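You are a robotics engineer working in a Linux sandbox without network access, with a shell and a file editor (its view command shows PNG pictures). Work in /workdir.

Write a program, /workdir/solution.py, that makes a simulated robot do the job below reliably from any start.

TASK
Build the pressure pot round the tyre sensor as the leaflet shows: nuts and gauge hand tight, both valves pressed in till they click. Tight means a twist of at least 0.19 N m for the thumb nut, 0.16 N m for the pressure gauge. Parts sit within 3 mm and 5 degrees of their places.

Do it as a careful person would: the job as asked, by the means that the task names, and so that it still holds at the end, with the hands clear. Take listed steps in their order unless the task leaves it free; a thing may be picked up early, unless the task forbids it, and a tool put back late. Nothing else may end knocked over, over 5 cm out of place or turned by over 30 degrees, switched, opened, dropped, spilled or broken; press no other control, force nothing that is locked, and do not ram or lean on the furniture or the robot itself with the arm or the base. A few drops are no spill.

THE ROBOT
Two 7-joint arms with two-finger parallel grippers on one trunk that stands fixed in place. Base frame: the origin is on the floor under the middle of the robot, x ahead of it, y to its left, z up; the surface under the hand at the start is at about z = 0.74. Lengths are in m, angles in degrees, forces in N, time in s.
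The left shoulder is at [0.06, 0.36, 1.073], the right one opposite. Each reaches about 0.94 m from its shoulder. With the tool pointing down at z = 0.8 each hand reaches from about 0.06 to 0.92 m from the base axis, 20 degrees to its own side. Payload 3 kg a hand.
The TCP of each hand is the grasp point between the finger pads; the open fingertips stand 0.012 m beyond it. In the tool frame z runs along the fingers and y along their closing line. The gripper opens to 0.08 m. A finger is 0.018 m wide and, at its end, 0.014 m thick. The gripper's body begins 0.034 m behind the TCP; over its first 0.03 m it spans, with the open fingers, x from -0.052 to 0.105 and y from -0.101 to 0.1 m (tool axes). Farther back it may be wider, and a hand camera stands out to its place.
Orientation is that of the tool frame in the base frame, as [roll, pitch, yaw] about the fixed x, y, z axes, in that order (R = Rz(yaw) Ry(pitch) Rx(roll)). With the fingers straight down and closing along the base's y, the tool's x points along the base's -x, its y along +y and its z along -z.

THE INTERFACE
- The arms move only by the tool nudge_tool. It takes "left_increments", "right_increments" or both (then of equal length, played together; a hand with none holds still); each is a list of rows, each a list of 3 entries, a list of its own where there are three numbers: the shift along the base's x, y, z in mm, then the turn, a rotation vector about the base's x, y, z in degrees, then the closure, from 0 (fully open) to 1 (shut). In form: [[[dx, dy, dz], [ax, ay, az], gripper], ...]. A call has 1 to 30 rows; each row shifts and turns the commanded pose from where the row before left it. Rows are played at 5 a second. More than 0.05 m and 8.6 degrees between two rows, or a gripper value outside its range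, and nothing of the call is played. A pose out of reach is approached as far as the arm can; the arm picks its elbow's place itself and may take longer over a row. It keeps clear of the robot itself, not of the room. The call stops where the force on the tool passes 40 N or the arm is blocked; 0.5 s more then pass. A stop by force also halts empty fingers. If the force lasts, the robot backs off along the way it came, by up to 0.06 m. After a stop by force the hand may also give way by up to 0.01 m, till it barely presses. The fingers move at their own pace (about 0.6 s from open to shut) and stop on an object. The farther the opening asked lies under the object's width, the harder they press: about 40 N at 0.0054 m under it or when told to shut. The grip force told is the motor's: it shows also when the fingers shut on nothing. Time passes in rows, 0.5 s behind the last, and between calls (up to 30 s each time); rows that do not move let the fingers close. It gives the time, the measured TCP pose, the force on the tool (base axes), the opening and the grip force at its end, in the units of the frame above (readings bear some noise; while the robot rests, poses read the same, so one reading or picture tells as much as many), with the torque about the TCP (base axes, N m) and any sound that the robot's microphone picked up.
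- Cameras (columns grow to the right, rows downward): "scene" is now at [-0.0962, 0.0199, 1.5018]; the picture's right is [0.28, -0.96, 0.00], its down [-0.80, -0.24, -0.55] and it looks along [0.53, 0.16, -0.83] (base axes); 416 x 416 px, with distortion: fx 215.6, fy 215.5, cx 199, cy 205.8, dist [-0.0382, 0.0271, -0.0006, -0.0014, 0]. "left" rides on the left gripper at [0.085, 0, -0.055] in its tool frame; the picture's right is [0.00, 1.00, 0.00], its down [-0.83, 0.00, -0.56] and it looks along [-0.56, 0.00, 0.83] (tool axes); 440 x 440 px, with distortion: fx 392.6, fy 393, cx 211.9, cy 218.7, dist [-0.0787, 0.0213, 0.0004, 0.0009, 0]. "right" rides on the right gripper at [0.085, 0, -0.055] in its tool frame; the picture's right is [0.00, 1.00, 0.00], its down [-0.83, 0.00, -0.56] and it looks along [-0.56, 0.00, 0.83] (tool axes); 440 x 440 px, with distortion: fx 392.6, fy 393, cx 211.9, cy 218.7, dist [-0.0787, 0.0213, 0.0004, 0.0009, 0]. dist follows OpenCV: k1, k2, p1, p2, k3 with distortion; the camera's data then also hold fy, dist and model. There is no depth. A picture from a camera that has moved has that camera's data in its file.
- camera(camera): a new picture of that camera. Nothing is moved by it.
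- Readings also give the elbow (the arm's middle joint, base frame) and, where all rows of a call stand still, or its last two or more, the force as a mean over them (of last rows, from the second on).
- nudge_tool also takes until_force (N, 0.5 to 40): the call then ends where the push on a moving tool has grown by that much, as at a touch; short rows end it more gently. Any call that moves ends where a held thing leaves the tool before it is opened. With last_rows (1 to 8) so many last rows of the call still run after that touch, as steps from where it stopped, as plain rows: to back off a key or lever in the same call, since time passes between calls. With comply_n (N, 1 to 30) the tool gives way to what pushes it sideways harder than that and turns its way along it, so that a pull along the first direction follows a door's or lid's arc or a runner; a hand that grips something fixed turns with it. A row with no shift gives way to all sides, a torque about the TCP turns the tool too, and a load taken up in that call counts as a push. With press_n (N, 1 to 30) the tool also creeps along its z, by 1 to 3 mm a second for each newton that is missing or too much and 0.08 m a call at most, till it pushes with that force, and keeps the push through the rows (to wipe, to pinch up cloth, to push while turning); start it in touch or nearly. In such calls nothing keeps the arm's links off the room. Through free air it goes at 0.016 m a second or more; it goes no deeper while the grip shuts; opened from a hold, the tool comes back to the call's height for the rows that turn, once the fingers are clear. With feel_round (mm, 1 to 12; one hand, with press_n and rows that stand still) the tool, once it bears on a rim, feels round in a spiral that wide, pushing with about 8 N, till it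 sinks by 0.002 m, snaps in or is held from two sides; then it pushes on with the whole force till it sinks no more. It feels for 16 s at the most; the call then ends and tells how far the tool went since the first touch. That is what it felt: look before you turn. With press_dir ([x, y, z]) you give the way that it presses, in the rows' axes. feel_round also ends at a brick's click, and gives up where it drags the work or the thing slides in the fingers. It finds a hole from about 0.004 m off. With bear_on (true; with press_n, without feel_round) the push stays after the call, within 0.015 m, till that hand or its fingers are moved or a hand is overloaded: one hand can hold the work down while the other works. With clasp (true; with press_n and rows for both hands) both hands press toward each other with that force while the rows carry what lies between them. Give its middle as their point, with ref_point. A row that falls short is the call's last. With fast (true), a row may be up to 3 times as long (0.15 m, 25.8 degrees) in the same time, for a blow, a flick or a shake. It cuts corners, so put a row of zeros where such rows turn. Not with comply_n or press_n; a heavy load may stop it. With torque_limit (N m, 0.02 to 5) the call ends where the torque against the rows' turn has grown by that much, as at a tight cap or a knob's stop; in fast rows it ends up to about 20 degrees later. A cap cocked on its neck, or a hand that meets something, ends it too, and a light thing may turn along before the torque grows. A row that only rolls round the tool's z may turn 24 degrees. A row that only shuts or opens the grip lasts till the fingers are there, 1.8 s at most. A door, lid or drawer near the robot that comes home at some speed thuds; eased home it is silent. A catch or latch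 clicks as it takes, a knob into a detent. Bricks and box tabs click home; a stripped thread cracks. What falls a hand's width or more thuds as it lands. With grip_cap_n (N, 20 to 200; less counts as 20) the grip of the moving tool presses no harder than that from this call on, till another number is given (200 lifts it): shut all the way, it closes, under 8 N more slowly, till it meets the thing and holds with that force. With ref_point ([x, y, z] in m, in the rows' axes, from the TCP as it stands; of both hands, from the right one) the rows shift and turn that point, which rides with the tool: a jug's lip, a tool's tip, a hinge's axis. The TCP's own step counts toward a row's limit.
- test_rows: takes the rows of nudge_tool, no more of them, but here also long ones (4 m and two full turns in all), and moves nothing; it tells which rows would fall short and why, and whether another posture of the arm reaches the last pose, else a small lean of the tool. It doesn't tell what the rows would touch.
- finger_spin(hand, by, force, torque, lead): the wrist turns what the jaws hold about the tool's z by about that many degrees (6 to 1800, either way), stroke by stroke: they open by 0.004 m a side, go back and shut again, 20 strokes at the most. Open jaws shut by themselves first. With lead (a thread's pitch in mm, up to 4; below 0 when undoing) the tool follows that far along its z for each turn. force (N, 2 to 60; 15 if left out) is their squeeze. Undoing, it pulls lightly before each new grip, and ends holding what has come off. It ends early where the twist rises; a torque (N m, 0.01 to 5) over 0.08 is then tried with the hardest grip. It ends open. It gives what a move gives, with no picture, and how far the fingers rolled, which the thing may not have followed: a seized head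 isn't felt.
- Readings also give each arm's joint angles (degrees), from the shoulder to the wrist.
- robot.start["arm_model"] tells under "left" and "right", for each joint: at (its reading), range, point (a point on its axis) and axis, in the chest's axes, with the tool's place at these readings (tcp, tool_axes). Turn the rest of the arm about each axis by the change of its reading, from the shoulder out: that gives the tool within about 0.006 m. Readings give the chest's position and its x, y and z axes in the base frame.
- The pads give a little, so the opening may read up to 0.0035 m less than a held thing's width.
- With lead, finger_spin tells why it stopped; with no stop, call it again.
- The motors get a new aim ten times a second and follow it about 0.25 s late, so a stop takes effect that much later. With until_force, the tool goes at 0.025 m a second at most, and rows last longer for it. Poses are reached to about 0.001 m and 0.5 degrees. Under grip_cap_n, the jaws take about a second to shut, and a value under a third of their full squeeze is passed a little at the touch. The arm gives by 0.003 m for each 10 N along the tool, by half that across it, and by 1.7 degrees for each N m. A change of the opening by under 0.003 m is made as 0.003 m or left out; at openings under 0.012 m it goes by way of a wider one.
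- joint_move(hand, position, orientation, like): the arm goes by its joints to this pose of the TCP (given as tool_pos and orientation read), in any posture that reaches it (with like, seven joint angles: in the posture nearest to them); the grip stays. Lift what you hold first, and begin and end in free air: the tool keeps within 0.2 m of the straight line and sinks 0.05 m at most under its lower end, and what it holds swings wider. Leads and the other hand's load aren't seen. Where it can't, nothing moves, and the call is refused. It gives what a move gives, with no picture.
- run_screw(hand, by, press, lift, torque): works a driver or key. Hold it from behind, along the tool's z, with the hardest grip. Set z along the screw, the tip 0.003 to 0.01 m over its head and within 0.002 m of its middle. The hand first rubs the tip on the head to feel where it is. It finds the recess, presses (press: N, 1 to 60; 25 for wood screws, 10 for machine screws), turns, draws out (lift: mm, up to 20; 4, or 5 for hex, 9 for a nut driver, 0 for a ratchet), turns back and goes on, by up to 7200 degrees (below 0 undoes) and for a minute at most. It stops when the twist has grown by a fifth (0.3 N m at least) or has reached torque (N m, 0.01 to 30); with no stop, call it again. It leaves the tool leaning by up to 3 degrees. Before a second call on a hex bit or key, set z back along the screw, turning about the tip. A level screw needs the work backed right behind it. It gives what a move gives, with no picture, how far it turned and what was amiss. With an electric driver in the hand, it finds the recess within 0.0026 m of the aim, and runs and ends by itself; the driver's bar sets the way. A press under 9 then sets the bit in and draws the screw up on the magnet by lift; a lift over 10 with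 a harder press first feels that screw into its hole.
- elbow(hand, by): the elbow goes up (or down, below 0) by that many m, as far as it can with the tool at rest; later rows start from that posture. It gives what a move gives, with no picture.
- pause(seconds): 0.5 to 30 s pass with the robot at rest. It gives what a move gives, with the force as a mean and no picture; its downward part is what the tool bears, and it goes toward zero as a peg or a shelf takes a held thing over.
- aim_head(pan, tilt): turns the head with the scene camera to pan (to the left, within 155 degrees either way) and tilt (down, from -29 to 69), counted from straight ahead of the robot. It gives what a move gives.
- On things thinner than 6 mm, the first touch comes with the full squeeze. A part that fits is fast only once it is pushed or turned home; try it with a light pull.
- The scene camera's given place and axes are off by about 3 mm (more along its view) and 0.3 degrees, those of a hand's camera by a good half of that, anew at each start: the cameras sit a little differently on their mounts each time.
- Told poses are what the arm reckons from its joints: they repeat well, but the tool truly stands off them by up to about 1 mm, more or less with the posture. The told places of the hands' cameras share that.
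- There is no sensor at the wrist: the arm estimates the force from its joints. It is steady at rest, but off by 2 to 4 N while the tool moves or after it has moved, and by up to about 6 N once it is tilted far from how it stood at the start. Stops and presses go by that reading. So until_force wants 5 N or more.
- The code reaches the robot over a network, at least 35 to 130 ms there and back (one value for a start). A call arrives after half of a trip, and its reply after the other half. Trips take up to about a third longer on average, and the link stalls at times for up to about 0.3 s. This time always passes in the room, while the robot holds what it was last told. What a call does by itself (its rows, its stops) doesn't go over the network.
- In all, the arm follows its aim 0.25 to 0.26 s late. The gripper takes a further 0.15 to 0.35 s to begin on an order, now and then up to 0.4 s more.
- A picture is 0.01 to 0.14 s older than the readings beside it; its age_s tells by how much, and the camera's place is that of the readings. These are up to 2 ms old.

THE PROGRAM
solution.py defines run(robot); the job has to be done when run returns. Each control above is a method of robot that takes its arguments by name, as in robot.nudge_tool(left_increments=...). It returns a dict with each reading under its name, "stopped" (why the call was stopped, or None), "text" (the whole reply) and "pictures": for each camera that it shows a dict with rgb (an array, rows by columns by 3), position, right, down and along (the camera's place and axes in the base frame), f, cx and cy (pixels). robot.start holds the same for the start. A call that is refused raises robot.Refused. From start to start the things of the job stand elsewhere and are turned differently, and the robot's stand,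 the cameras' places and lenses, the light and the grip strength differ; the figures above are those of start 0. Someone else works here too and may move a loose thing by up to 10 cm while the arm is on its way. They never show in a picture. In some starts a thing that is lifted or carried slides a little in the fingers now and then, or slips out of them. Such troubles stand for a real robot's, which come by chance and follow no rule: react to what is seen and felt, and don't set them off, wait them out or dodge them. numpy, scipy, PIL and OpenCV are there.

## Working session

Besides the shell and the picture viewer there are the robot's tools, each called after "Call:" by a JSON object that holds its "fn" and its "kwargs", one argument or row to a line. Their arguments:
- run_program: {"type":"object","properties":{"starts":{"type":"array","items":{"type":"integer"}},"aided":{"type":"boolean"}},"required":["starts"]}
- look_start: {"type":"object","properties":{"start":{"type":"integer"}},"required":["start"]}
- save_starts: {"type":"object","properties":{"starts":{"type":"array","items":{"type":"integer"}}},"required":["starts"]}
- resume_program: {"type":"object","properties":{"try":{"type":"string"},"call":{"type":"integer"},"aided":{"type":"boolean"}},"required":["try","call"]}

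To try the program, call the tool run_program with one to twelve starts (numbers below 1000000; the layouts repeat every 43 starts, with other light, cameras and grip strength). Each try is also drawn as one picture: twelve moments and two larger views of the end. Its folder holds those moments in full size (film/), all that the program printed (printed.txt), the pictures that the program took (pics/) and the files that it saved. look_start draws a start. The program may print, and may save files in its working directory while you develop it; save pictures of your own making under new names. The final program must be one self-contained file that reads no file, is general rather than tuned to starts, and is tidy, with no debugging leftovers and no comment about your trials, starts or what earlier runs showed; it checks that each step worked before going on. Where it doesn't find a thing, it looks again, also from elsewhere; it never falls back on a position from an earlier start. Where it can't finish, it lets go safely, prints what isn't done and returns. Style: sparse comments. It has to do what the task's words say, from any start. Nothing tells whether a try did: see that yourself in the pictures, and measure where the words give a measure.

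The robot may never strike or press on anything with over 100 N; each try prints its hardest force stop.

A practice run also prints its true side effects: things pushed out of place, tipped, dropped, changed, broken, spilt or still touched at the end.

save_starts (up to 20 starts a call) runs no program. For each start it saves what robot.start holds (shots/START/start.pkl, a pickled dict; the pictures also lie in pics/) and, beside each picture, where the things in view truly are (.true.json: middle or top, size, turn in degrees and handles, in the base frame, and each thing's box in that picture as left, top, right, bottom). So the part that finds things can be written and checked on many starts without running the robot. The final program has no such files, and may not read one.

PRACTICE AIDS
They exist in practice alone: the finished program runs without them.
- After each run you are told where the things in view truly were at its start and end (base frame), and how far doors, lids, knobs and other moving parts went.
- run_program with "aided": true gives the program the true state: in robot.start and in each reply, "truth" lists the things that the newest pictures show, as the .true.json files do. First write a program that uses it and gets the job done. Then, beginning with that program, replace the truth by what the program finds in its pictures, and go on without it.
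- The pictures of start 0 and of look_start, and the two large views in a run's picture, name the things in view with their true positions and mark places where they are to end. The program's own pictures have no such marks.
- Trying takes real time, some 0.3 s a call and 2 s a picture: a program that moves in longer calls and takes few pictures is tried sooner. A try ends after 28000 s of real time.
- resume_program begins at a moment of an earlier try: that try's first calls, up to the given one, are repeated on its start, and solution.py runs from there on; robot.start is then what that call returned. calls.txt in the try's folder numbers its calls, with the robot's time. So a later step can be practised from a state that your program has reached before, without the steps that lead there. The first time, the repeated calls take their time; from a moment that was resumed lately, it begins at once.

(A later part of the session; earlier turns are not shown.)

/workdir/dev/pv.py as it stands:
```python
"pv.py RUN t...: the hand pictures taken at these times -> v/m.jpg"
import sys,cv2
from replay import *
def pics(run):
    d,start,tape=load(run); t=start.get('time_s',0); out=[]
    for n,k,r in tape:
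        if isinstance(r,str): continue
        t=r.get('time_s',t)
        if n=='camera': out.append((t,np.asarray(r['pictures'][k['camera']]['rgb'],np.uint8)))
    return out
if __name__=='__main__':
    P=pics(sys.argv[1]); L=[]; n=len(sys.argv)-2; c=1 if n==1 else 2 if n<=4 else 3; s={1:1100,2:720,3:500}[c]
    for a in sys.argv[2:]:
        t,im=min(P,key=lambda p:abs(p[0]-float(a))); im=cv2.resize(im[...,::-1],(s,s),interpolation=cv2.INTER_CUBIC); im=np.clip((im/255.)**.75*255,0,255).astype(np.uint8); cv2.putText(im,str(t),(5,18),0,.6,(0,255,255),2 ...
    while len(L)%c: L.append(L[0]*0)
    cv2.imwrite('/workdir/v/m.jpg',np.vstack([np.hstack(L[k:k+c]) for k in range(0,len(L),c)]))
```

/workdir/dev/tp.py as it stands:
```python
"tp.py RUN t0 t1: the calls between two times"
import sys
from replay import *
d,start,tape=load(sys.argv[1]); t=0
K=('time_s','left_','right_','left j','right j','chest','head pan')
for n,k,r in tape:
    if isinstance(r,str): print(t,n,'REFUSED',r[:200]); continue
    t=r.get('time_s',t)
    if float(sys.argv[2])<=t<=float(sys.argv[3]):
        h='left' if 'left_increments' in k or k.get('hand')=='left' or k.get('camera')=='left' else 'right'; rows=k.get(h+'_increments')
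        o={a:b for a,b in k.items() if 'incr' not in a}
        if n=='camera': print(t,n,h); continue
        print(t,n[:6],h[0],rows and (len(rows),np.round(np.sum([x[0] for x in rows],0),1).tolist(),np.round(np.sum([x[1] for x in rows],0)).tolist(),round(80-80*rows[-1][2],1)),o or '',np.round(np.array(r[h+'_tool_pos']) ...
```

```bash
cd /workdir; awk '$1>=725 && $1<=880' runs/041_start27/log.txt | cut -c1-200; cd dev; python3 tp.py 041_start27 830 868 | cut -c1-250
```

```text
 731 fetched left 4.4 open 5.8 [0.0, 52.4, 13.5, 0.0, 180.0, 0.0]
 735 DROPPED seal [569.0, 8.8, 886.3, 0.0, -0.1, -138.7]
 735 >> seal: dropped seal
 735 TROUBLE _dplay < follow < travel < bring < put_ring
 745 base 0.66 [0.2, 0.1, -0.5, 0.0, -0.0, -0.1]
 752 base 0.64 [-0.2, -0.1, 0.1, -0.1, 0.1, 0.0]
 752 inspect 0.31 [-0.9, 0.0, 0.7, -0.4, -2.6, -0.0] TRUE d=[-18.5, -84.0, -1.5] tilt 17/3 yaw -133.0 z 0.77
 761 measure seal 0.11 0.19 [566.3, 6.9, 763.6, -0.0, -3.6, 0.1]
 765 search 0 [(0.55, [586.7, 82.0, 771.7, 0.0, 0.0, 0.0])]
 765 AGAIN seal [586.7, 82.0, 771.7, 0.0, 0.0, 0.0] TRUE d=[0.7, -9.0, 3.9] tilt 17/0 yaw -133.0 z 0.77
 770 measure seal 0.88 0.8 [587.4, 91.0, 766.6, -16.4, 3.1, 10.1]
 770 versus TRUE d=[1.4, 0.7, -1.3] tilt 17/16 yaw -133.0 z 0.77
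 770 >> seal: the seal does not sit in its place
 770 TROUBLE check_seat < see_through
 783 base 0.72 [0.2, 0.1, 0.1, 0.0, -0.0, -0.0]
 788 measure seal 0.85 0.82 [587.3, 90.9, 766.7, -16.4, 3.1, 10.0]
 788 versus TRUE d=[1.4, 0.5, -1.2] tilt 17/16 yaw -133.0 z 0.77
 797 confirm 0.26 0.0 0.7
 809 fetched left 5.1 open 6.1 [0.0, 52.4, 13.5, 0.0, 180.0, 0.0]
 813 jump [22.0, 14.0, 18.0, 103.0, -5.0, 64.0, -96.0] [23.0, 14.0, 18.0, 103.0, -5.0, 64.0, -97.0] [-0.8, -0.1, -0.2, 0.0, -0.2, -0.4] 
 815 grip 0.66 [-0.4, 0.1, -0.5, -1.2, -1.6, -0.3] 6.1
 815 base 0.72 [0.1, 0.2, 0.5, 0.1, 0.0, 0.1]
 816 grip 0.67 [-0.1, 0.0, -0.0, -0.1, -0.1, -0.0] 6.1
 816 base 0.71 [-0.2, -0.2, 0.3, 0.0, 0.0, 0.0]
 824 lower False [-0.8, 0.5, 14.5] [-0.5, -0.8, 1.5]
 824 grip 0.7 [-0.5, 0.1, 0.1, -1.3, 1.5, -0.2] 6.1
 824 base 0.67 [-0.3, -0.1, -0.4, 0.0, 0.1, -0.2]
 828 lower True [-0.1, 0.4, 10.0] [-0.8, -0.5, 2.4]
 839 base 0.77 [-0.1, -0.1, -0.2, -0.1, 0.0, 0.1]
 839 inspect 0.77 [-1.1, 0.1, 4.6, -1.8, -4.3, 0.0] TRUE d=[1.4, 0.4, -1.3] tilt 4/4 yaw -174.0 z 0.774
 845 short [-0.6, 0.6, -13.2, 0.7, 0.1, 0.2] stopped in row 12 (left hand): the force on the tool passed its limit at 40 N (the readings are from after the stop); the commanded pose is now the measure
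 845 >> seal: the left hand did not get there: stopped in row 12 (left hand): the force on the tool passed its limit at 40 N (the readings are from after the stop); the commanded pose is now the measu
 845 TROUBLE follow < travel < tamp < check_seat < see_through
 852 base 0.82 [0.2, 0.2, 0.3, 0.1, -0.0, -0.0]
 860 base 0.78 [-0.1, -0.4, -0.3, -0.1, 0.0, 0.0]
 860 inspect 0.77 [-1.1, 0.1, 4.6, -1.7, -4.1, 0.0] TRUE d=[1.5, 0.3, -1.2] tilt 4/4 yaw -174.0 z 0.774
 866 short [-1.0, -1.3, -3.0, 0.0, -0.1, 0.2] stopped in row 12 (left hand): the force on the tool passed its limit at 40 N (the readings are from after the stop); the commanded pose is now the measur
 866 >> seal: the left hand did not get there: stopped in row 12 (left hand): the force on the tool passed its limit at 40 N (the readings are from after the stop); the commanded pose is now the measu
 866 TROUBLE follow < travel < tamp < check_seat < see_through
830.5 nudge_ l (2, [0.2, -0.5, 14.0], [0.0, -0.0, -0.0], 15.1)  [603.3, -32.7, 803.0] F [-0.9, 0.6, -2.6] Tz -0.04 w 15.3 0.0 
831.5 nudge_ l (2, [0.5, -1.2, 31.0], [0.0, -0.0, -0.0], 15.1)  [603.3, -33.5, 833.7] F [-1.5, -1.6, 0.4] Tz -0.09 w 15.3 0.2 
833.1 nudge_ l (1, [0.0, 0.0, 0.0], [0.0, 0.0, 0.0], 80.0) {'grip_cap_n': 200} [603.4, -33.7, 834.4] F [-0.9, -2.2, 1.0] Tz 0.07 w 79.9 0.1 
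835.9 nudge_ l (6, [-55.1, 6.9, 27.2], [25.0, -23.0, 18.0], 80.0)  [548.4, -27.2, 861.7] F [-0.8, -0.9, -0.5] Tz 0.09 w 79.9 0.1 
835.9 camera left
839.7 nudge_ l (13, [47.7, 34.0, 3.9], [-23.0, 37.0, -55.0], 80.0)  [596.7, 7.3, 865.2] F [0.2, -0.9, 0.4] Tz 0.05 w 79.9 0.0 
839.7 camera left
845.9 nudge_ l (12, [-76.0, 17.5, -49.8], [2.0, -5.0, 45.0], 80.0)  [520.5, 23.6, 828.8] F [-0.9, -1.5, 3.5] Tz 0.07 w 79.9 0.0 stopped in row 12 (left hand): the force on the tool passed its limit at 40 N (the readings are from after the stop); the 
848.1 nudge_ l (8, [0.0, 0.0, 58.2], [0.0, -0.0, -0.0], 80.0)  [520.5, 23.8, 886.6] F [0.5, -1.3, -1.1] Tz -0.02 w 79.9 0.1 
850.7 nudge_ l (5, [28.3, -50.6, 45.8], [27.0, -21.0, 14.0], 80.0)  [549.2, -26.2, 933.0] F [1.2, -0.5, -1.3] Tz 0.11 w 79.9 0.0 
850.7 camera left
852.9 nudge_ l (5, [53.7, 93.0, -10.5], [-34.0, 20.0, 0.0], 80.0)  [603.1, 66.9, 922.1] F [-0.4, -0.9, -0.7] Tz 0.03 w 79.9 0.1 
852.9 camera left
855.8 nudge_ l (5, [-53.6, -93.1, -60.7], [34.0, -20.0, -0.0], 80.0)  [549.7, -25.4, 861.8] F [0.0, -2.0, -0.9] Tz -0.01 w 79.9 0.1 
855.8 camera left
860.3 nudge_ l (13, [47.7, 34.0, 3.9], [-23.0, 37.0, -55.0], 80.0)  [596.9, 7.9, 864.9] F [-1.8, 0.1, 0.0] Tz -0.15 w 79.9 0.1 
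860.3 camera left
866.6 nudge_ l (12, [-73.6, -22.4, -49.2], [-2.0, -5.0, -45.0], 80.0)  [523.3, -13.9, 819.3] F [-0.9, 0.3, 4.1] Tz 0.06 w 79.9 0.0 stopped in row 12 (left hand): the force on the tool passed its limit at 40 N (the readings are from after the stop); t
```

```bash
cd /workdir; ls runs/041_*/*gaveup*; awk '$1>=760 && $1<=1000' runs/041_start7/log.txt | cut -c1-180 | head -50; awk '$1>=1375 && $1<=1560' runs/041_start14/log.txt | cut -c1-180
```

```text
runs/041_start14/k12_gaveup.pkl
runs/041_start14/k13_gaveup.pkl
runs/041_start26/k07_gaveup.pkl
runs/041_start26/k08_gaveup.pkl
runs/041_start26/k09_gaveup.pkl
runs/041_start27/k06_gaveup.pkl
runs/041_start27/k13_gaveup.pkl
runs/041_start7/k02_gaveup.pkl
runs/041_start7/k04_gaveup.pkl
runs/041_start7/k13_gaveup.pkl
 766 fetched left 2.1 open 4.7 [0.0, 51.4, 54.0, 180.0, -0.0, 0.0]
 768 heard thud
 769 DROPPED tube [775.0, 176.2, 894.8, -7.4, 8.1, 98.0]
 769 >> tube: dropped tube
 769 TROUBLE _dplay < follow < travel < bring < put_ring
 776 search 0 [(0.58, [781.4, 188.8, 751.0, 0.0, 0.0, 0.0])]
 776 AGAIN tube [781.4, 188.8, 751.0, 0.0, 0.0, 0.0] TRUE d=[1.4, 2.8, -9.0] tilt 10/0 yaw -33.0 z 0.787
 780 base 0.73 [-0.3, -0.1, -0.2, 0.0, 0.0, 0.0]
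 786 measure tube 0.65 0.43 [778.6, 181.1, 759.5, -9.6, 2.1, -0.0]
 786 versus TRUE d=[-0.4, -0.4, -0.9] tilt 10/9 yaw -33.0 z 0.787
 798 confirm 0.51 1.7 0.51
 810 fetched left 2.1 open 6.5 [0.0, 51.4, 54.0, 0.0, 180.0, 0.0]
 818 grip 0.49 [-0.4, 0.4, 0.9, -0.1, -0.2, -0.2] 6.5
 818 base 0.62 [0.4, 0.4, 0.9, -0.0, -0.0, 0.0]
 820 grip 0.49 [0.0, 0.0, 0.0, 0.0, -0.0, 0.0] 6.5
 820 base 0.62 [-0.1, 0.0, 0.1, 0.0, -0.0, 0.0]
 830 lower False [-0.2, -0.4, 7.7] [-0.8, -1.3, -0.8]
 830 grip 0.48 [0.1, -0.1, -0.1, -0.1, -0.1, 0.1] 6.5
 830 base 0.57 [0.1, -0.1, -0.1, 0.1, -0.0, 0.2]
 835 lower False [0.2, 0.4, 0.2] [-2.2, -2.1, 5.4]
 845 base 0.45 [-0.6, -0.5, -0.3, -0.1, 0.1, -0.3]
 845 inspect 0.29 [-0.5, -1.5, -1.5, -1.3, -1.0, 0.0] TRUE d=[-0.4, 1.7, -2.4] tilt 0/1 yaw 100.0 z 0.799
 852 measure tube 0.17 0.45 [671.4, 56.5, 771.9, -0.0, -0.0, -149.0]
 860 search 0 []
 860 search 0 []
 866 elbow 36.6 [4.0, -47.0, -16.0, 157.0, -13.0, 69.0, -3.0] [-4.0, -45.0, -10.0, 157.0, -7.0, 68.0, -8.0] [0.0, 0.4, 0.0, 0.0, 0.0, 0.0]
 895 search 1 []
 895 search 1 []
 956 short [-2.4, 2.5, 1.2, -0.1, -0.2, -0.1] None
 968 search 2 []
 968 search 2 []
 968 AGAIN tube [669.9, 58.0, 769.6, -1.8, 1.2, -149.3] TRUE d=[-0.4, 1.7, -2.4] tilt 0/1 yaw 100.0 z 0.799
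 968 >> tube: the tube is nowhere to be seen
 968 TROUBLE find_again < _dagain < measure < inspect < check_seat
 977 base 0.64 [0.1, -0.9, 0.3, -0.2, -0.1, -0.1]
 984 elbow 35.6 [2.0, -46.0, -16.0, 156.0, -12.0, 69.0, -4.0] [-4.0, -45.0, -10.0, 157.0, -7.0, 68.0, -8.0] [-0.2, 0.0, 0.4, 0.0, 0.1, -0.0]
 991 measure tube 0.25 0.43 [671.7, 55.3, 770.7, -0.8, -0.1, 0.1]
1000 search 0 []
1000 search 0 []
1391 base 0.68 [-0.0, -0.5, 0.3, -0.0, -0.0, -0.1]
1391 inspect 0.54 [-0.0, -1.4, 2.5, -2.7, 0.4, 0.0] TRUE d=[1.0, -1.7, -0.7] tilt 0/3 yaw -114.0 z 0.856
1391 STEP 12 nut
1397 measure nut 0.8 0.52 [441.4, 54.6, 744.3, -23.8, -36.3, -3.9]
1397 versus TRUE d=[0.4, -0.6, -0.5] tilt 45/43 yaw 174.0 z 0.75
1397 restage inf inf [441.4, 54.6, 744.3, -54.0, 17.2, 135.9]
1397 >> nut: there is no way to grip the nut
1397 TROUBLE pick_up < fetch < _dfetch < bring < start_thread
1425 short [0.1, 1.1, 3.7, -0.2, -0.3, 0.2] None
1426 base 0.65 [-0.2, -0.4, 0.0, -0.1, -0.0, 0.1]
1433 measure nut 0.8 0.61 [441.8, 54.5, 745.5, -26.0, -35.6, -2.0]
1433 versus TRUE d=[0.8, -0.4, 0.6] tilt 45/44 yaw 174.0 z 0.75
1433 restage inf inf [441.8, 54.5, 745.5, -54.2, 18.2, 134.0]
1433 >> nut: there is no way to grip the nut
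1433 TROUBLE pick_up < fetch < _dfetch < bring < start_thread
1461 short [0.9, 1.8, 3.4, -0.0, 0.1, -0.2] None
1462 base 0.64 [0.4, 0.1, -0.2, -0.0, -0.1, -0.0]
1465 elbow 35.4 [7.0, 38.0, 25.0, 88.0, -17.0, 63.0, -173.0] [18.0, 36.0, 11.0, 88.0, -8.0, 62.0, -179.0] [0.5, 0.7, -0.8, -0.0, 0.1, -0.4]
1470 measure nut 0.8 0.59 [441.8, 54.5, 745.7, -25.5, -35.8, -1.7]
1470 versus TRUE d=[0.8, -0.6, 0.9] tilt 45/43 yaw 174.0 z 0.75
1470 restage inf 29.2 [441.8, 54.5, 745.7, -54.4, 17.9, 134.7]
1479 confirm 0.75 0.6 0.63
1494 grip 0.44 [-1.7, -0.0, 2.2, 2.6, 3.5, -2.1] 23.2
1508 measure nut 0.49 0.55 [636.8, 124.5, 839.4, 0.9, -0.9, -0.0]
1508 versus TRUE d=[0.7, -0.6, -0.4] tilt 0/1 yaw -136.0 z 0.847
1515 confirm 0.63 4.8 0.48
1524 fetched left 1.2 open 24.0 [0.0, 0.0, 17.0, 0.0, 180.0, 0.0]
1527 DROPPED nut [625.0, 103.1, 882.3, 0.9, 0.4, -117.6]
1527 >> nut: dropped nut
1527 TROUBLE _dplay < follow < travel < bring < start_thread
1534 search 0 [(0.75, [648.7, 96.0, 851.7, -82.8, 15.6, 0.0])]
1534 AGAIN nut [648.7, 96.0, 851.7, -82.8, 15.6, 0.0] TRUE d=[0.0, -1.0, 0.4] tilt 90/84 yaw -5.0 z 0.852
1544 base 0.63 [0.3, 0.4, 0.4, 0.0, -0.1, 0.0]
1550 measure nut 0.65 0.54 [650.4, 97.0, 851.3, -86.1, 11.3, 4.4]
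1550 versus TRUE d=[1.0, 0.1, -0.3] tilt 90/86 yaw -5.0 z 0.852
1550 restage inf inf [650.4, 97.0, 851.3, -63.6, 69.0, 67.2]
1550 >> nut: there is no way to grip the nut
1550 TROUBLE pick_up < fetch < _dfetch < bring < start_thread
```

```bash
cd /workdir/dev; python3 - <<'E'
import cv2,numpy as np
from pv import pics
L=[]
for run,t in (('041_start7',328),('041_start26',1426),('041_start14',1541),('041_start27',1253),('041_start27',1672),('041_start14',1762)):
    tt,im=min(pics(run),key=lambda p:abs(p[0]-t)); im=cv2.resize(im[...,::-1],(500,500),interpolation=cv2.INTER_CUBIC); im=np.clip((im/255.)**.75*255,0,255).astype(np.uint8); cv2.putText(im,run+' '+str(tt),(5,18),0,.6,(0,255,255),2); L.append(im)
cv2.imwrite('/workdir/v/m.jpg',np.vstack([np.hstack(L[:3]),np.hstack(L[3:])]))
E
```

```text
(no output)
```

View /workdir/v/m.jpg

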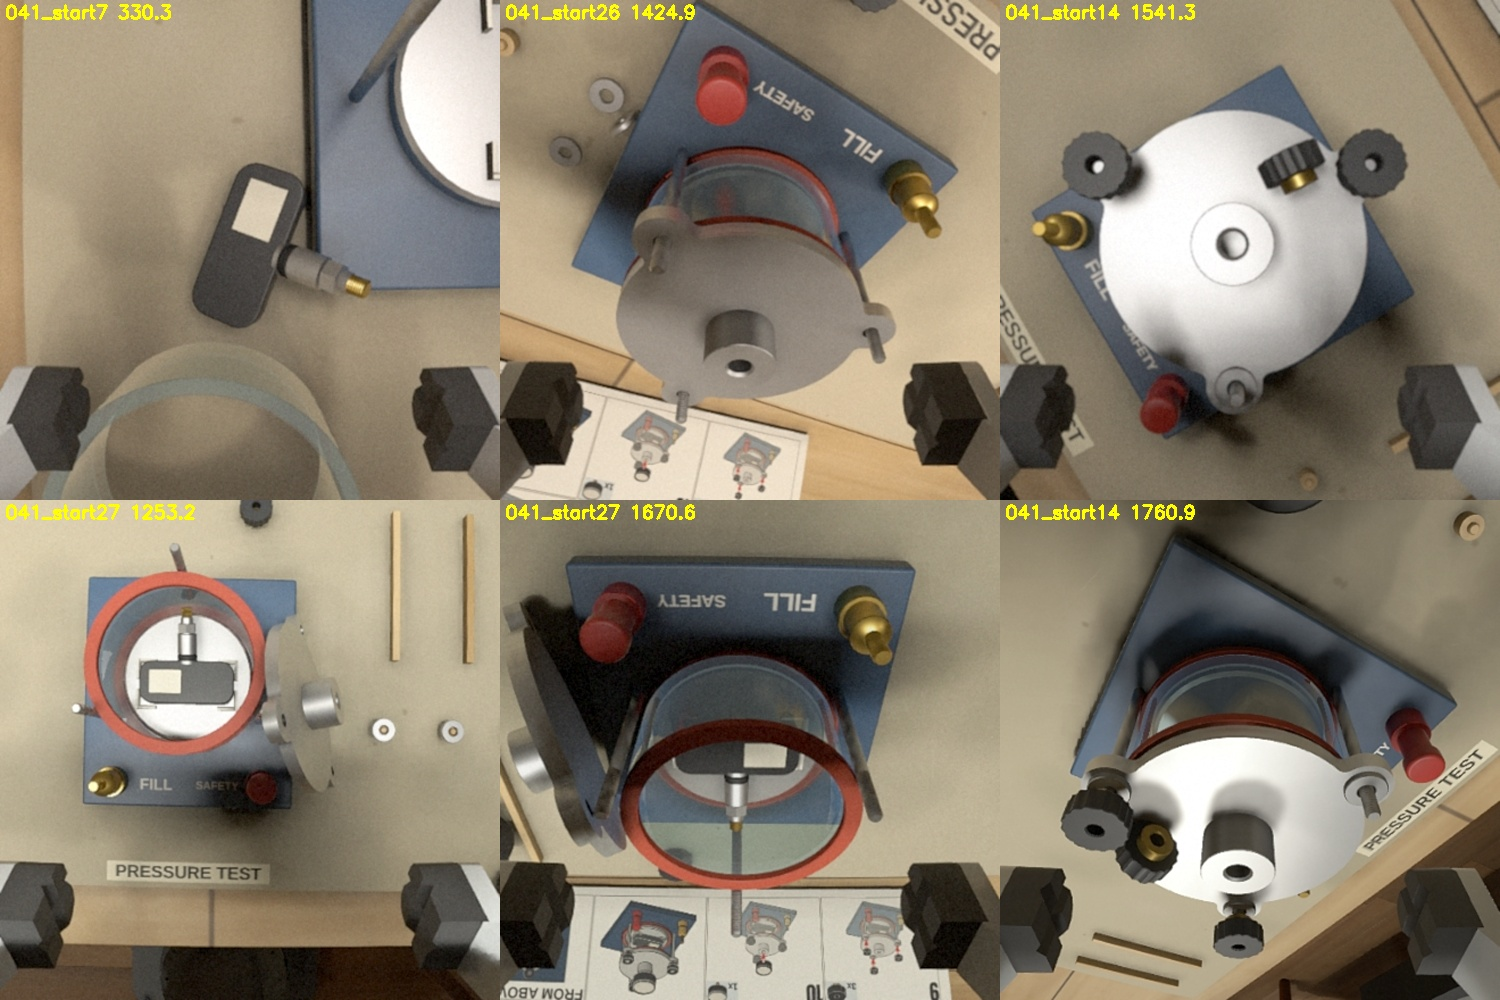

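```bash
cd /workdir; for f in runs/039*/log.txt runs/04*/log.txt; do awk '$2=="STEP"{k=$4} $2=="inspect"{printf "%s %s\n",k,$3}' $f; done | sort | awk '{a[$1]=a[$1]" "$2} END{for(k in a) print k,a[k]}'; for f in runs/039*/log.txt runs/04*/log.txt; do awk '$2=="measure"{k=$3; if($4=="valve"){print k,$6"/"$5}else print k,$5"/"$4}' $f; done | sort | awk '{a[$1]=a[$1]" "$2} END{for(k in a) print k,substr(a[k],1,330)}'
```

```text
gauge  0.53 0.6 0.64 0.66 0.68
washer  0.53 0.57 0.58 0.59 0.61 0.62 0.62 0.62 0.64 0.65 0.66 0.66 0.67 0.67 0.67 0.68 0.68 0.68 0.7 0.7 0.71 0.74
nut  0.49 0.49 0.51 0.52 0.52 0.52 0.52 0.52 0.53 0.53 0.54 0.54 0.54 0.54 0.55 0.55 0.55 0.56 0.58 0.59 0.59 0.59 0.6
lid  0.66 0.67 0.71 0.71 0.72 0.74 0.75 0.75 0.77
tube  0.29 0.39 0.41 0.44 0.47 0.47 0.49 0.5 0.5 0.52 0.52
sensor  0.63 0.65 0.66 0.67 0.7 0.71 0.71 0.72 0.72 0.74 0.75 0.76 0.77
seal  0.25 0.31 0.6 0.63 0.65 0.65 0.65 0.66 0.67 0.67 0.7 0.7 0.7 0.72 0.72 0.72 0.72 0.73 0.73 0.73 0.73 0.74 0.74 0.74 0.74 0.77 0.77
gauge  0.11/0.16 0.13/0.02 0.14/0.02 0.14/0.2 0.15/0.02 0.43/0.84 0.51/0.75 0.52/0.75 0.52/0.86 0.53/0.75 0.53/0.76 0.53/0.91 0.54/0.86 0.55/0.81 0.57/0.81 0.57/0.86 0.58/0.86 0.59/0.93 0.64/0.88 0.66/0.85 0.68/0.78 0.69/0.74 0.7/0.96 0.71/0.89 0.71/0.95 0.71/0.96 0.72/0.95 0.73/0.93 0.73/0.94 0.73/0.96 0.73/0.97 0.74/0.95 0.76/0.96 0
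washer  0.01/0.0 0.02/0.0 0.03/0.0 0.2/0.13 0.21/0.15 0.25/0.31 0.31/0.15 0.51/0.6 0.56/0.4 0.57/0.64 0.6/0.89 0.61/0.36 0.62/0.77 0.63/0.81 0.64/0.87 0.65/0.88 0.66/0.03 0.66/0.87 0.66/0.9 0.66/0.9 0.67/0.77 0.67/0.87 0.67/0.88 0.68/0.91 0.69/0.84 0.69/0.87 0.69/0.87 0.7/0.8 0.7/0.82 0.7/0.87 0.7/0.89 0.71/0.78 0.71/0.86 0.71/0.88 0.7
nut  0.41/0.69 0.42/0.69 0.42/0.7 0.46/0.81 0.47/0.73 0.49/0.79 0.5/0.81 0.51/0.64 0.52/0.8 0.53/0.64 0.53/0.85 0.54/0.65 0.54/0.8 0.54/0.83 0.54/0.9 0.55/0.49 0.55/0.79 0.55/0.89 0.56/0.64 0.56/0.73 0.57/0.83 0.57/0.85 0.57/0.87 0.57/0.87 0.57/0.9 0.58/0.84 0.58/0.84 0.58/0.86 0.59/0.8 0.59/0.8 0.59/0.86 0.59/0.86 0.6/0.71 0.6/0.83
base  0.07/0.24 0.42/0.32 0.42/0.44 0.42/0.44 0.42/0.44 0.43/0.33 0.44/0.36 0.45/0.33 0.45/0.36 0.45/0.36 0.45/0.36 0.45/0.36 0.46/0.32 0.48/0.32 0.64/0.83 0.73/0.84 0.77/0.83 0.78/0.85 0.78/0.85 0.78/0.86 0.79/0.84 0.79/0.84 0.79/0.85 0.8/0.8 0.81/0.82 0.81/0.83
lid  0.12/0.43 0.14/0.4 0.57/0.95 0.59/0.96 0.62/0.96 0.65/0.96 0.66/0.98 0.68/0.95 0.68/0.96 0.7/0.92 0.71/0.92 0.72/0.96 0.72/0.98 0.73/0.97 0.75/0.96 0.78/0.98 0.79/0.97
safety  0.36/0.0 0.55/0.82 0.57/0.77 0.58/0.87 0.6/0.88 0.6/0.89 0.61/0.76 0.62/0.89 0.65/0.81 0.65/0.86 0.65/0.88 0.66/0.89 0.66/0.89 0.67/0.83 0.67/0.89 0.69/0.8 0.7/0.88 0.72/0.82 0.72/0.84 0.73/0.88 0.76/0.85
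tube  0.4/0.67 0.43/0.25 0.43/0.65 0.43/0.66 0.45/0.17 0.45/0.81 0.46/0.68 0.49/0.67 0.52/0.72 0.53/0.61 0.55/0.6 0.55/0.67 0.56/0.72 0.58/0.66 0.59/0.51 0.59/0.67 0.6/0.6 0.63/0.67 0.65/0.68
sensor  0.48/0.68 0.59/0.65 0.6/0.66 0.6/0.71 0.61/0.73 0.62/0.67 0.62/0.72 0.62/0.76 0.65/0.63 0.65/0.69 0.65/0.71 0.66/0.73 0.66/0.75 0.66/0.75 0.67/0.69 0.67/0.7 0.67/0.72 0.67/0.72 0.67/0.76 0.68/0.66 0.68/0.7 0.68/0.7 0.68/0.75 0.69/0.69 0.69/0.7 0.69/0.81 0.7/0.7 0.7/0.71 0.72/0.7 0.73/0.78 0.74/0.69 0.75/0.72 0.75/0.73
filler  0.22/0.61 0.45/0.88 0.52/0.84 0.56/0.88 0.6/0.89 0.62/0.9 0.63/0.89 0.65/0.9 0.66/0.87 0.66/0.89 0.66/0.89 0.67/0.86 0.67/0.87 0.67/0.89 0.67/0.89 0.69/0.84 0.69/0.85 0.69/0.87 0.69/0.88 0.7/0.82 0.71/0.91 0.72/0.88 0.72/0.9 0.73/0.87 0.74/0.89 0.78/0.86 0.79/0.87
seal  0.17/0.31 0.19/0.11 0.6/0.86 0.61/0.85 0.65/0.68 0.66/0.84 0.7/0.87 0.73/0.88 0.75/0.87 0.76/0.86 0.76/0.86 0.76/0.87 0.76/0.88 0.76/0.88 0.77/0.86 0.77/0.88 0.78/0.87 0.78/0.87 0.79/0.86 0.79/0.86 0.79/0.87 0.79/0.87 0.79/0.87 0.8/0.86 0.8/0.88 0.81/0.86 0.81/0.87 0.81/0.88 0.82/0.85 0.82/0.86 0.82/0.88 0.82/0.88 0.85/0.88
```

```bash
cd /workdir; awk '$1>=290 && $1<=450' runs/041_start26/log.txt | cut -c1-200; echo; awk '$1>=140 && $1<=330' runs/041_start27/log.txt | cut -c1-220; echo;  awk '$1>=130 && $1<=215' runs/041_start7/log.txt | cut -c1-200
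```

```text
 291 touch [1.6, -1.4, 6.1] [-2.8, 0.1, -0.6]
 296 heard snap
 296 push 2 17.0 6 [0.6, 0.0, 1.2] [-1.8, 0.4, 13.6]
 299 STEP 2 sensor
 306 measure sensor 0.68 0.48 [342.3, 230.0, 749.9, 4.0, -3.5, -89.9]
 306 versus TRUE d=[-0.7, 17.9, 0.3] tilt 17/4 yaw 180.0 z 0.762
 306 restage inf 7.3 [342.3, 230.0, 749.9, 4.0, -3.5, -89.9]
 321 confirm 0.58 4.7 0.39
 321 >> the sensor has been moved
 329 search 0 [(0.77, [343.8, 228.1, 750.9, -0.0, -0.0, -96.0])]
 329 AGAIN sensor [343.8, 228.1, 750.9, -0.0, -0.0, -96.0] TRUE d=[1.8, 16.1, 1.3] tilt 17/0 yaw 180.0 z 0.762
 338 measure sensor 0.75 0.66 [345.7, 229.7, 749.5, 13.9, -13.6, -89.6]
 338 versus TRUE d=[-0.1, 17.7, -0.6] tilt 17/17 yaw 180.0 z 0.762
 338 restage inf 7.3 [345.7, 229.7, 749.5, 13.9, -13.6, -89.6]
 374 confirm 0.77 1.4 0.73
 386 elbow 33.9 [50.0, 41.0, 18.0, 106.0, -50.0, 37.0, -74.0] [55.0, 40.0, 13.0, 107.0, -46.0, 35.0, -76.0] [-3.0, -0.7, 0.6, 0.0, -0.2, -0.2]
 392 grip 0.67 [0.1, 0.1, 0.1, -0.4, 0.4, -0.3] 29.2
 407 elbow 31.5 [21.0, 39.0, 26.0, 100.0, 8.0, 69.0, 40.0] [24.0, 38.0, 23.0, 100.0, 10.0, 69.0, 40.0] [-0.7, 0.6, 1.5, 0.0, 0.1, 0.1]
 409 measure sensor 0.72 0.67 [388.6, -86.8, 750.3, 0.1, 0.4, 119.7]
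 409 versus TRUE d=[7.6, -16.8, -1.3] tilt 0/0 yaw 30.0 z 0.764
 436 confirm 0.67 1.8 0.73
 446 fetched left 5.4 open 66.2 [7.5, 0.0, 19.0, 180.0, -0.0, 0.0]

 140 fetched right 4.0 open 18.0 [7.3, 0.0, 36.8, -0.0, -104.0, -0.0]
 151 jump [30.0, -13.0, -8.0, 150.0, 95.0, 63.0, 44.0] [33.0, -14.0, -11.0, 151.0, 96.0, 62.0, 44.0] [-0.4, 0.8, 0.4, 0.3, -0.2, -0.2] 
 152 grip 0.72 [-0.4, 0.1, 0.9, 0.3, -2.6, 1.3] 18.0
 152 base 0.83 [-1.8, -0.1, 0.1, 0.1, 0.1, 0.1]
 154 grip 0.77 [-0.2, 0.1, 0.2, 0.1, -0.3, 0.4] 18.0
 154 base 0.83 [0.0, 0.4, -0.2, 0.0, 0.0, 0.1]
 160 lower True [-0.1, -0.0, 8.7] [1.5, -0.7, 3.4]
 177 feel the right tool went since the first touch: [-0.0007, 0.0011, -0.0053]
 177 depth 3.1
 193 short [-1.6, -1.7, 2.8, 0.0, -0.5, 0.1] None
 194 base 0.61 [0.1, -0.6, -1.0, 0.0, -0.1, -0.3]
 194 lean 0.55 [-0.1, 0.8, 0.0] [0.2, 0.0, 4.6, 0.2, -1.4, -0.0]
 199 touch [0.3, 0.8, 7.0] [1.8, 0.2, -0.3]
 205 heard snap
 205 push 3 22.8 6 [0.3, 0.0, 2.0] [4.1, 2.7, 13.4]
 208 STEP 1 filler valve
 236 measure filler valve 0.87 0.66 [568.0, -261.4, 758.3, 72.7, 52.5, 3.0]
 236 versus TRUE d=[-0.6, -0.1, -1.6] tilt 90/89 yaw -141.0 z 0.76
 242 confirm 0.88 0.0 0.71
 253 fetched right 8.9 open 6.1 [7.3, 0.0, 42.3, -0.0, -104.0, -0.0]
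 260 jump [-56.0, -41.0, 114.0, 108.0, -36.0, 79.0, -62.0] [-58.0, -39.0, 117.0, 108.0, -38.0, 81.0, -61.0] [-0.4, -0.4, 0.2, -0.0, -0.1, -0.1] 
 262 grip 0.69 [-2.2, 0.1, 1.0, -0.1, 25.5, -0.1] 6.1
 262 base 0.71 [0.7, -0.2, 1.8, 0.1, -0.1, 0.1]
 264 grip 0.69 [-0.1, 0.1, 0.3, -0.1, 0.9, -0.1] 6.1
 264 base 0.8 [-0.1, 0.3, -0.3, 0.0, -0.1, -0.0]
 270 lower False [-0.1, -0.2, 2.8] [-2.4, -2.8, -0.8]
 275 feel the right tool went since the first touch: [-0.0029, 0.0, -0.0107] | stopped in row 1 (right hand): it sank and bears again, or is held from two sides; the commanded pose is now the measured one
 275 depth -18.3
 283 base 0.71 [-0.1, -0.1, -0.7, -0.0, -0.1, -0.1]
 283 lean 0.14 [-2.2, -0.0, 0.0] [-0.2, -0.1, 5.5, -2.0, 2.1, 0.0]
 283 >> filler valve: the filler valve does not stand in its socket
 283 TROUBLE press_home < see_through
 291 base 0.77 [0.8, 0.3, 0.2, -0.1, -0.1, 0.1]
 309 measure filler valve 0.61 0.22 [433.3, 92.3, 757.1, 7.8, 38.3, -0.8]
 315 search 0 [(0.84, [458.5, 85.7, 767.5, -36.9, -99.4, -0.0])]
 315 AGAIN filler valve [458.5, 85.7, 767.5, -36.9, -99.4, -0.0] TRUE d=[0.2, -0.4, 1.0] tilt 90/106 yaw 71.0 z 0.76
 322 measure filler valve 0.88 0.72 [460.3, 86.4, 759.2, -30.1, -84.8, 1.8]
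 322 versus TRUE d=[0.9, -0.1, -0.8] tilt 90/89 yaw 71.0 z 0.76
 322 restage 11.9 8.0 [460.3, 86.4, 759.2, -117.4, 19.0, 117.4]

 132 short [-1.6, -1.4, 3.7, -0.7, -0.1, 0.4] None
 133 base 0.59 [-0.3, -0.3, -1.2, 0.0, -0.1, -0.1]
 133 lean 0.58 [0.2, 0.6, 0.0] [0.3, 0.0, 4.7, -0.5, -1.2, 0.0]
 141 touch [0.7, 1.5, 6.7] [0.4, 0.7, 1.2]
 147 heard snap
 147 push 3 17.5 6 [0.7, 0.6, 1.8] [0.3, 3.8, 15.3]
 150 STEP 1 filler valve
 173 measure filler valve 0.88 0.56 [586.7, -145.6, 758.9, -86.2, -20.0, 5.7]
 173 versus TRUE d=[0.9, 0.0, -0.5] tilt 90/88 yaw -165.0 z 0.76
 178 confirm 0.88 1.2 0.66
 192 >> the fingers did not close on the filler valve
 195 search 0 [(0.8, [659.9, -174.8, 763.1, -13.5, -96.2, -0.0])]
 195 AGAIN filler valve [659.9, -174.8, 763.1, -13.5, -96.2, -0.0] TRUE d=[0.7, -0.6, 0.2] tilt 90/97 yaw 79.0 z 0.76
 200 measure filler valve 0.84 0.52 [659.8, -175.0, 759.9, -14.8, -89.4, -2.5]
 200 versus TRUE d=[0.5, 0.5, -0.3] tilt 90/90 yaw 79.0 z 0.76
 207 confirm 0.86 0.0 0.68
```

```bash
cd /workdir; wc -l src/*; ls dev
```

```text
   241 src/a_geom.py
    68 src/b_models.py
   157 src/c_vision.py
   327 src/d_detect.py
   232 src/e_arm.py
   227 src/f_plan.py
   132 src/g_find.py
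   301 src/h_handle.py
   411 src/i_job.py
    14 src/j_run.py
  2110 total
a1.py
a2.py
a3.py
a4.py
a5.py
a6.py
a7.py
a8.py
b1.py
b2.py
b3.py
b4.py
ba.py
build.py
cv.py
d1.py
d2.py
d3.py
d4.py
d5.py
data.py
dims.py
e1.py
e2.py
e3.py
e4.py
e5.py
e6.py
e7.py
e8.py
fake.py
hv.py
jq.py
jq2.py
lay.py
lay2.py
lib0.py
mj.py
mont.py
off.py
pv.py
replay.py
res.py
sub.py
t1.py
t2.py
t3.py
t4.py
t5.py
t6.py
t7.py
t8.py
t9.py
tp.py
tr.py
views.py
vw.py
x_collect.py
x_dev.py
x_drop.py
x_end.py
x_epi.py
x_fast.py
x_full.py
x_nut.py
x_part.py
x_press.py
x_res.py
x_strip.py
x_valve.py
x_wash.py
y_touch.py
```

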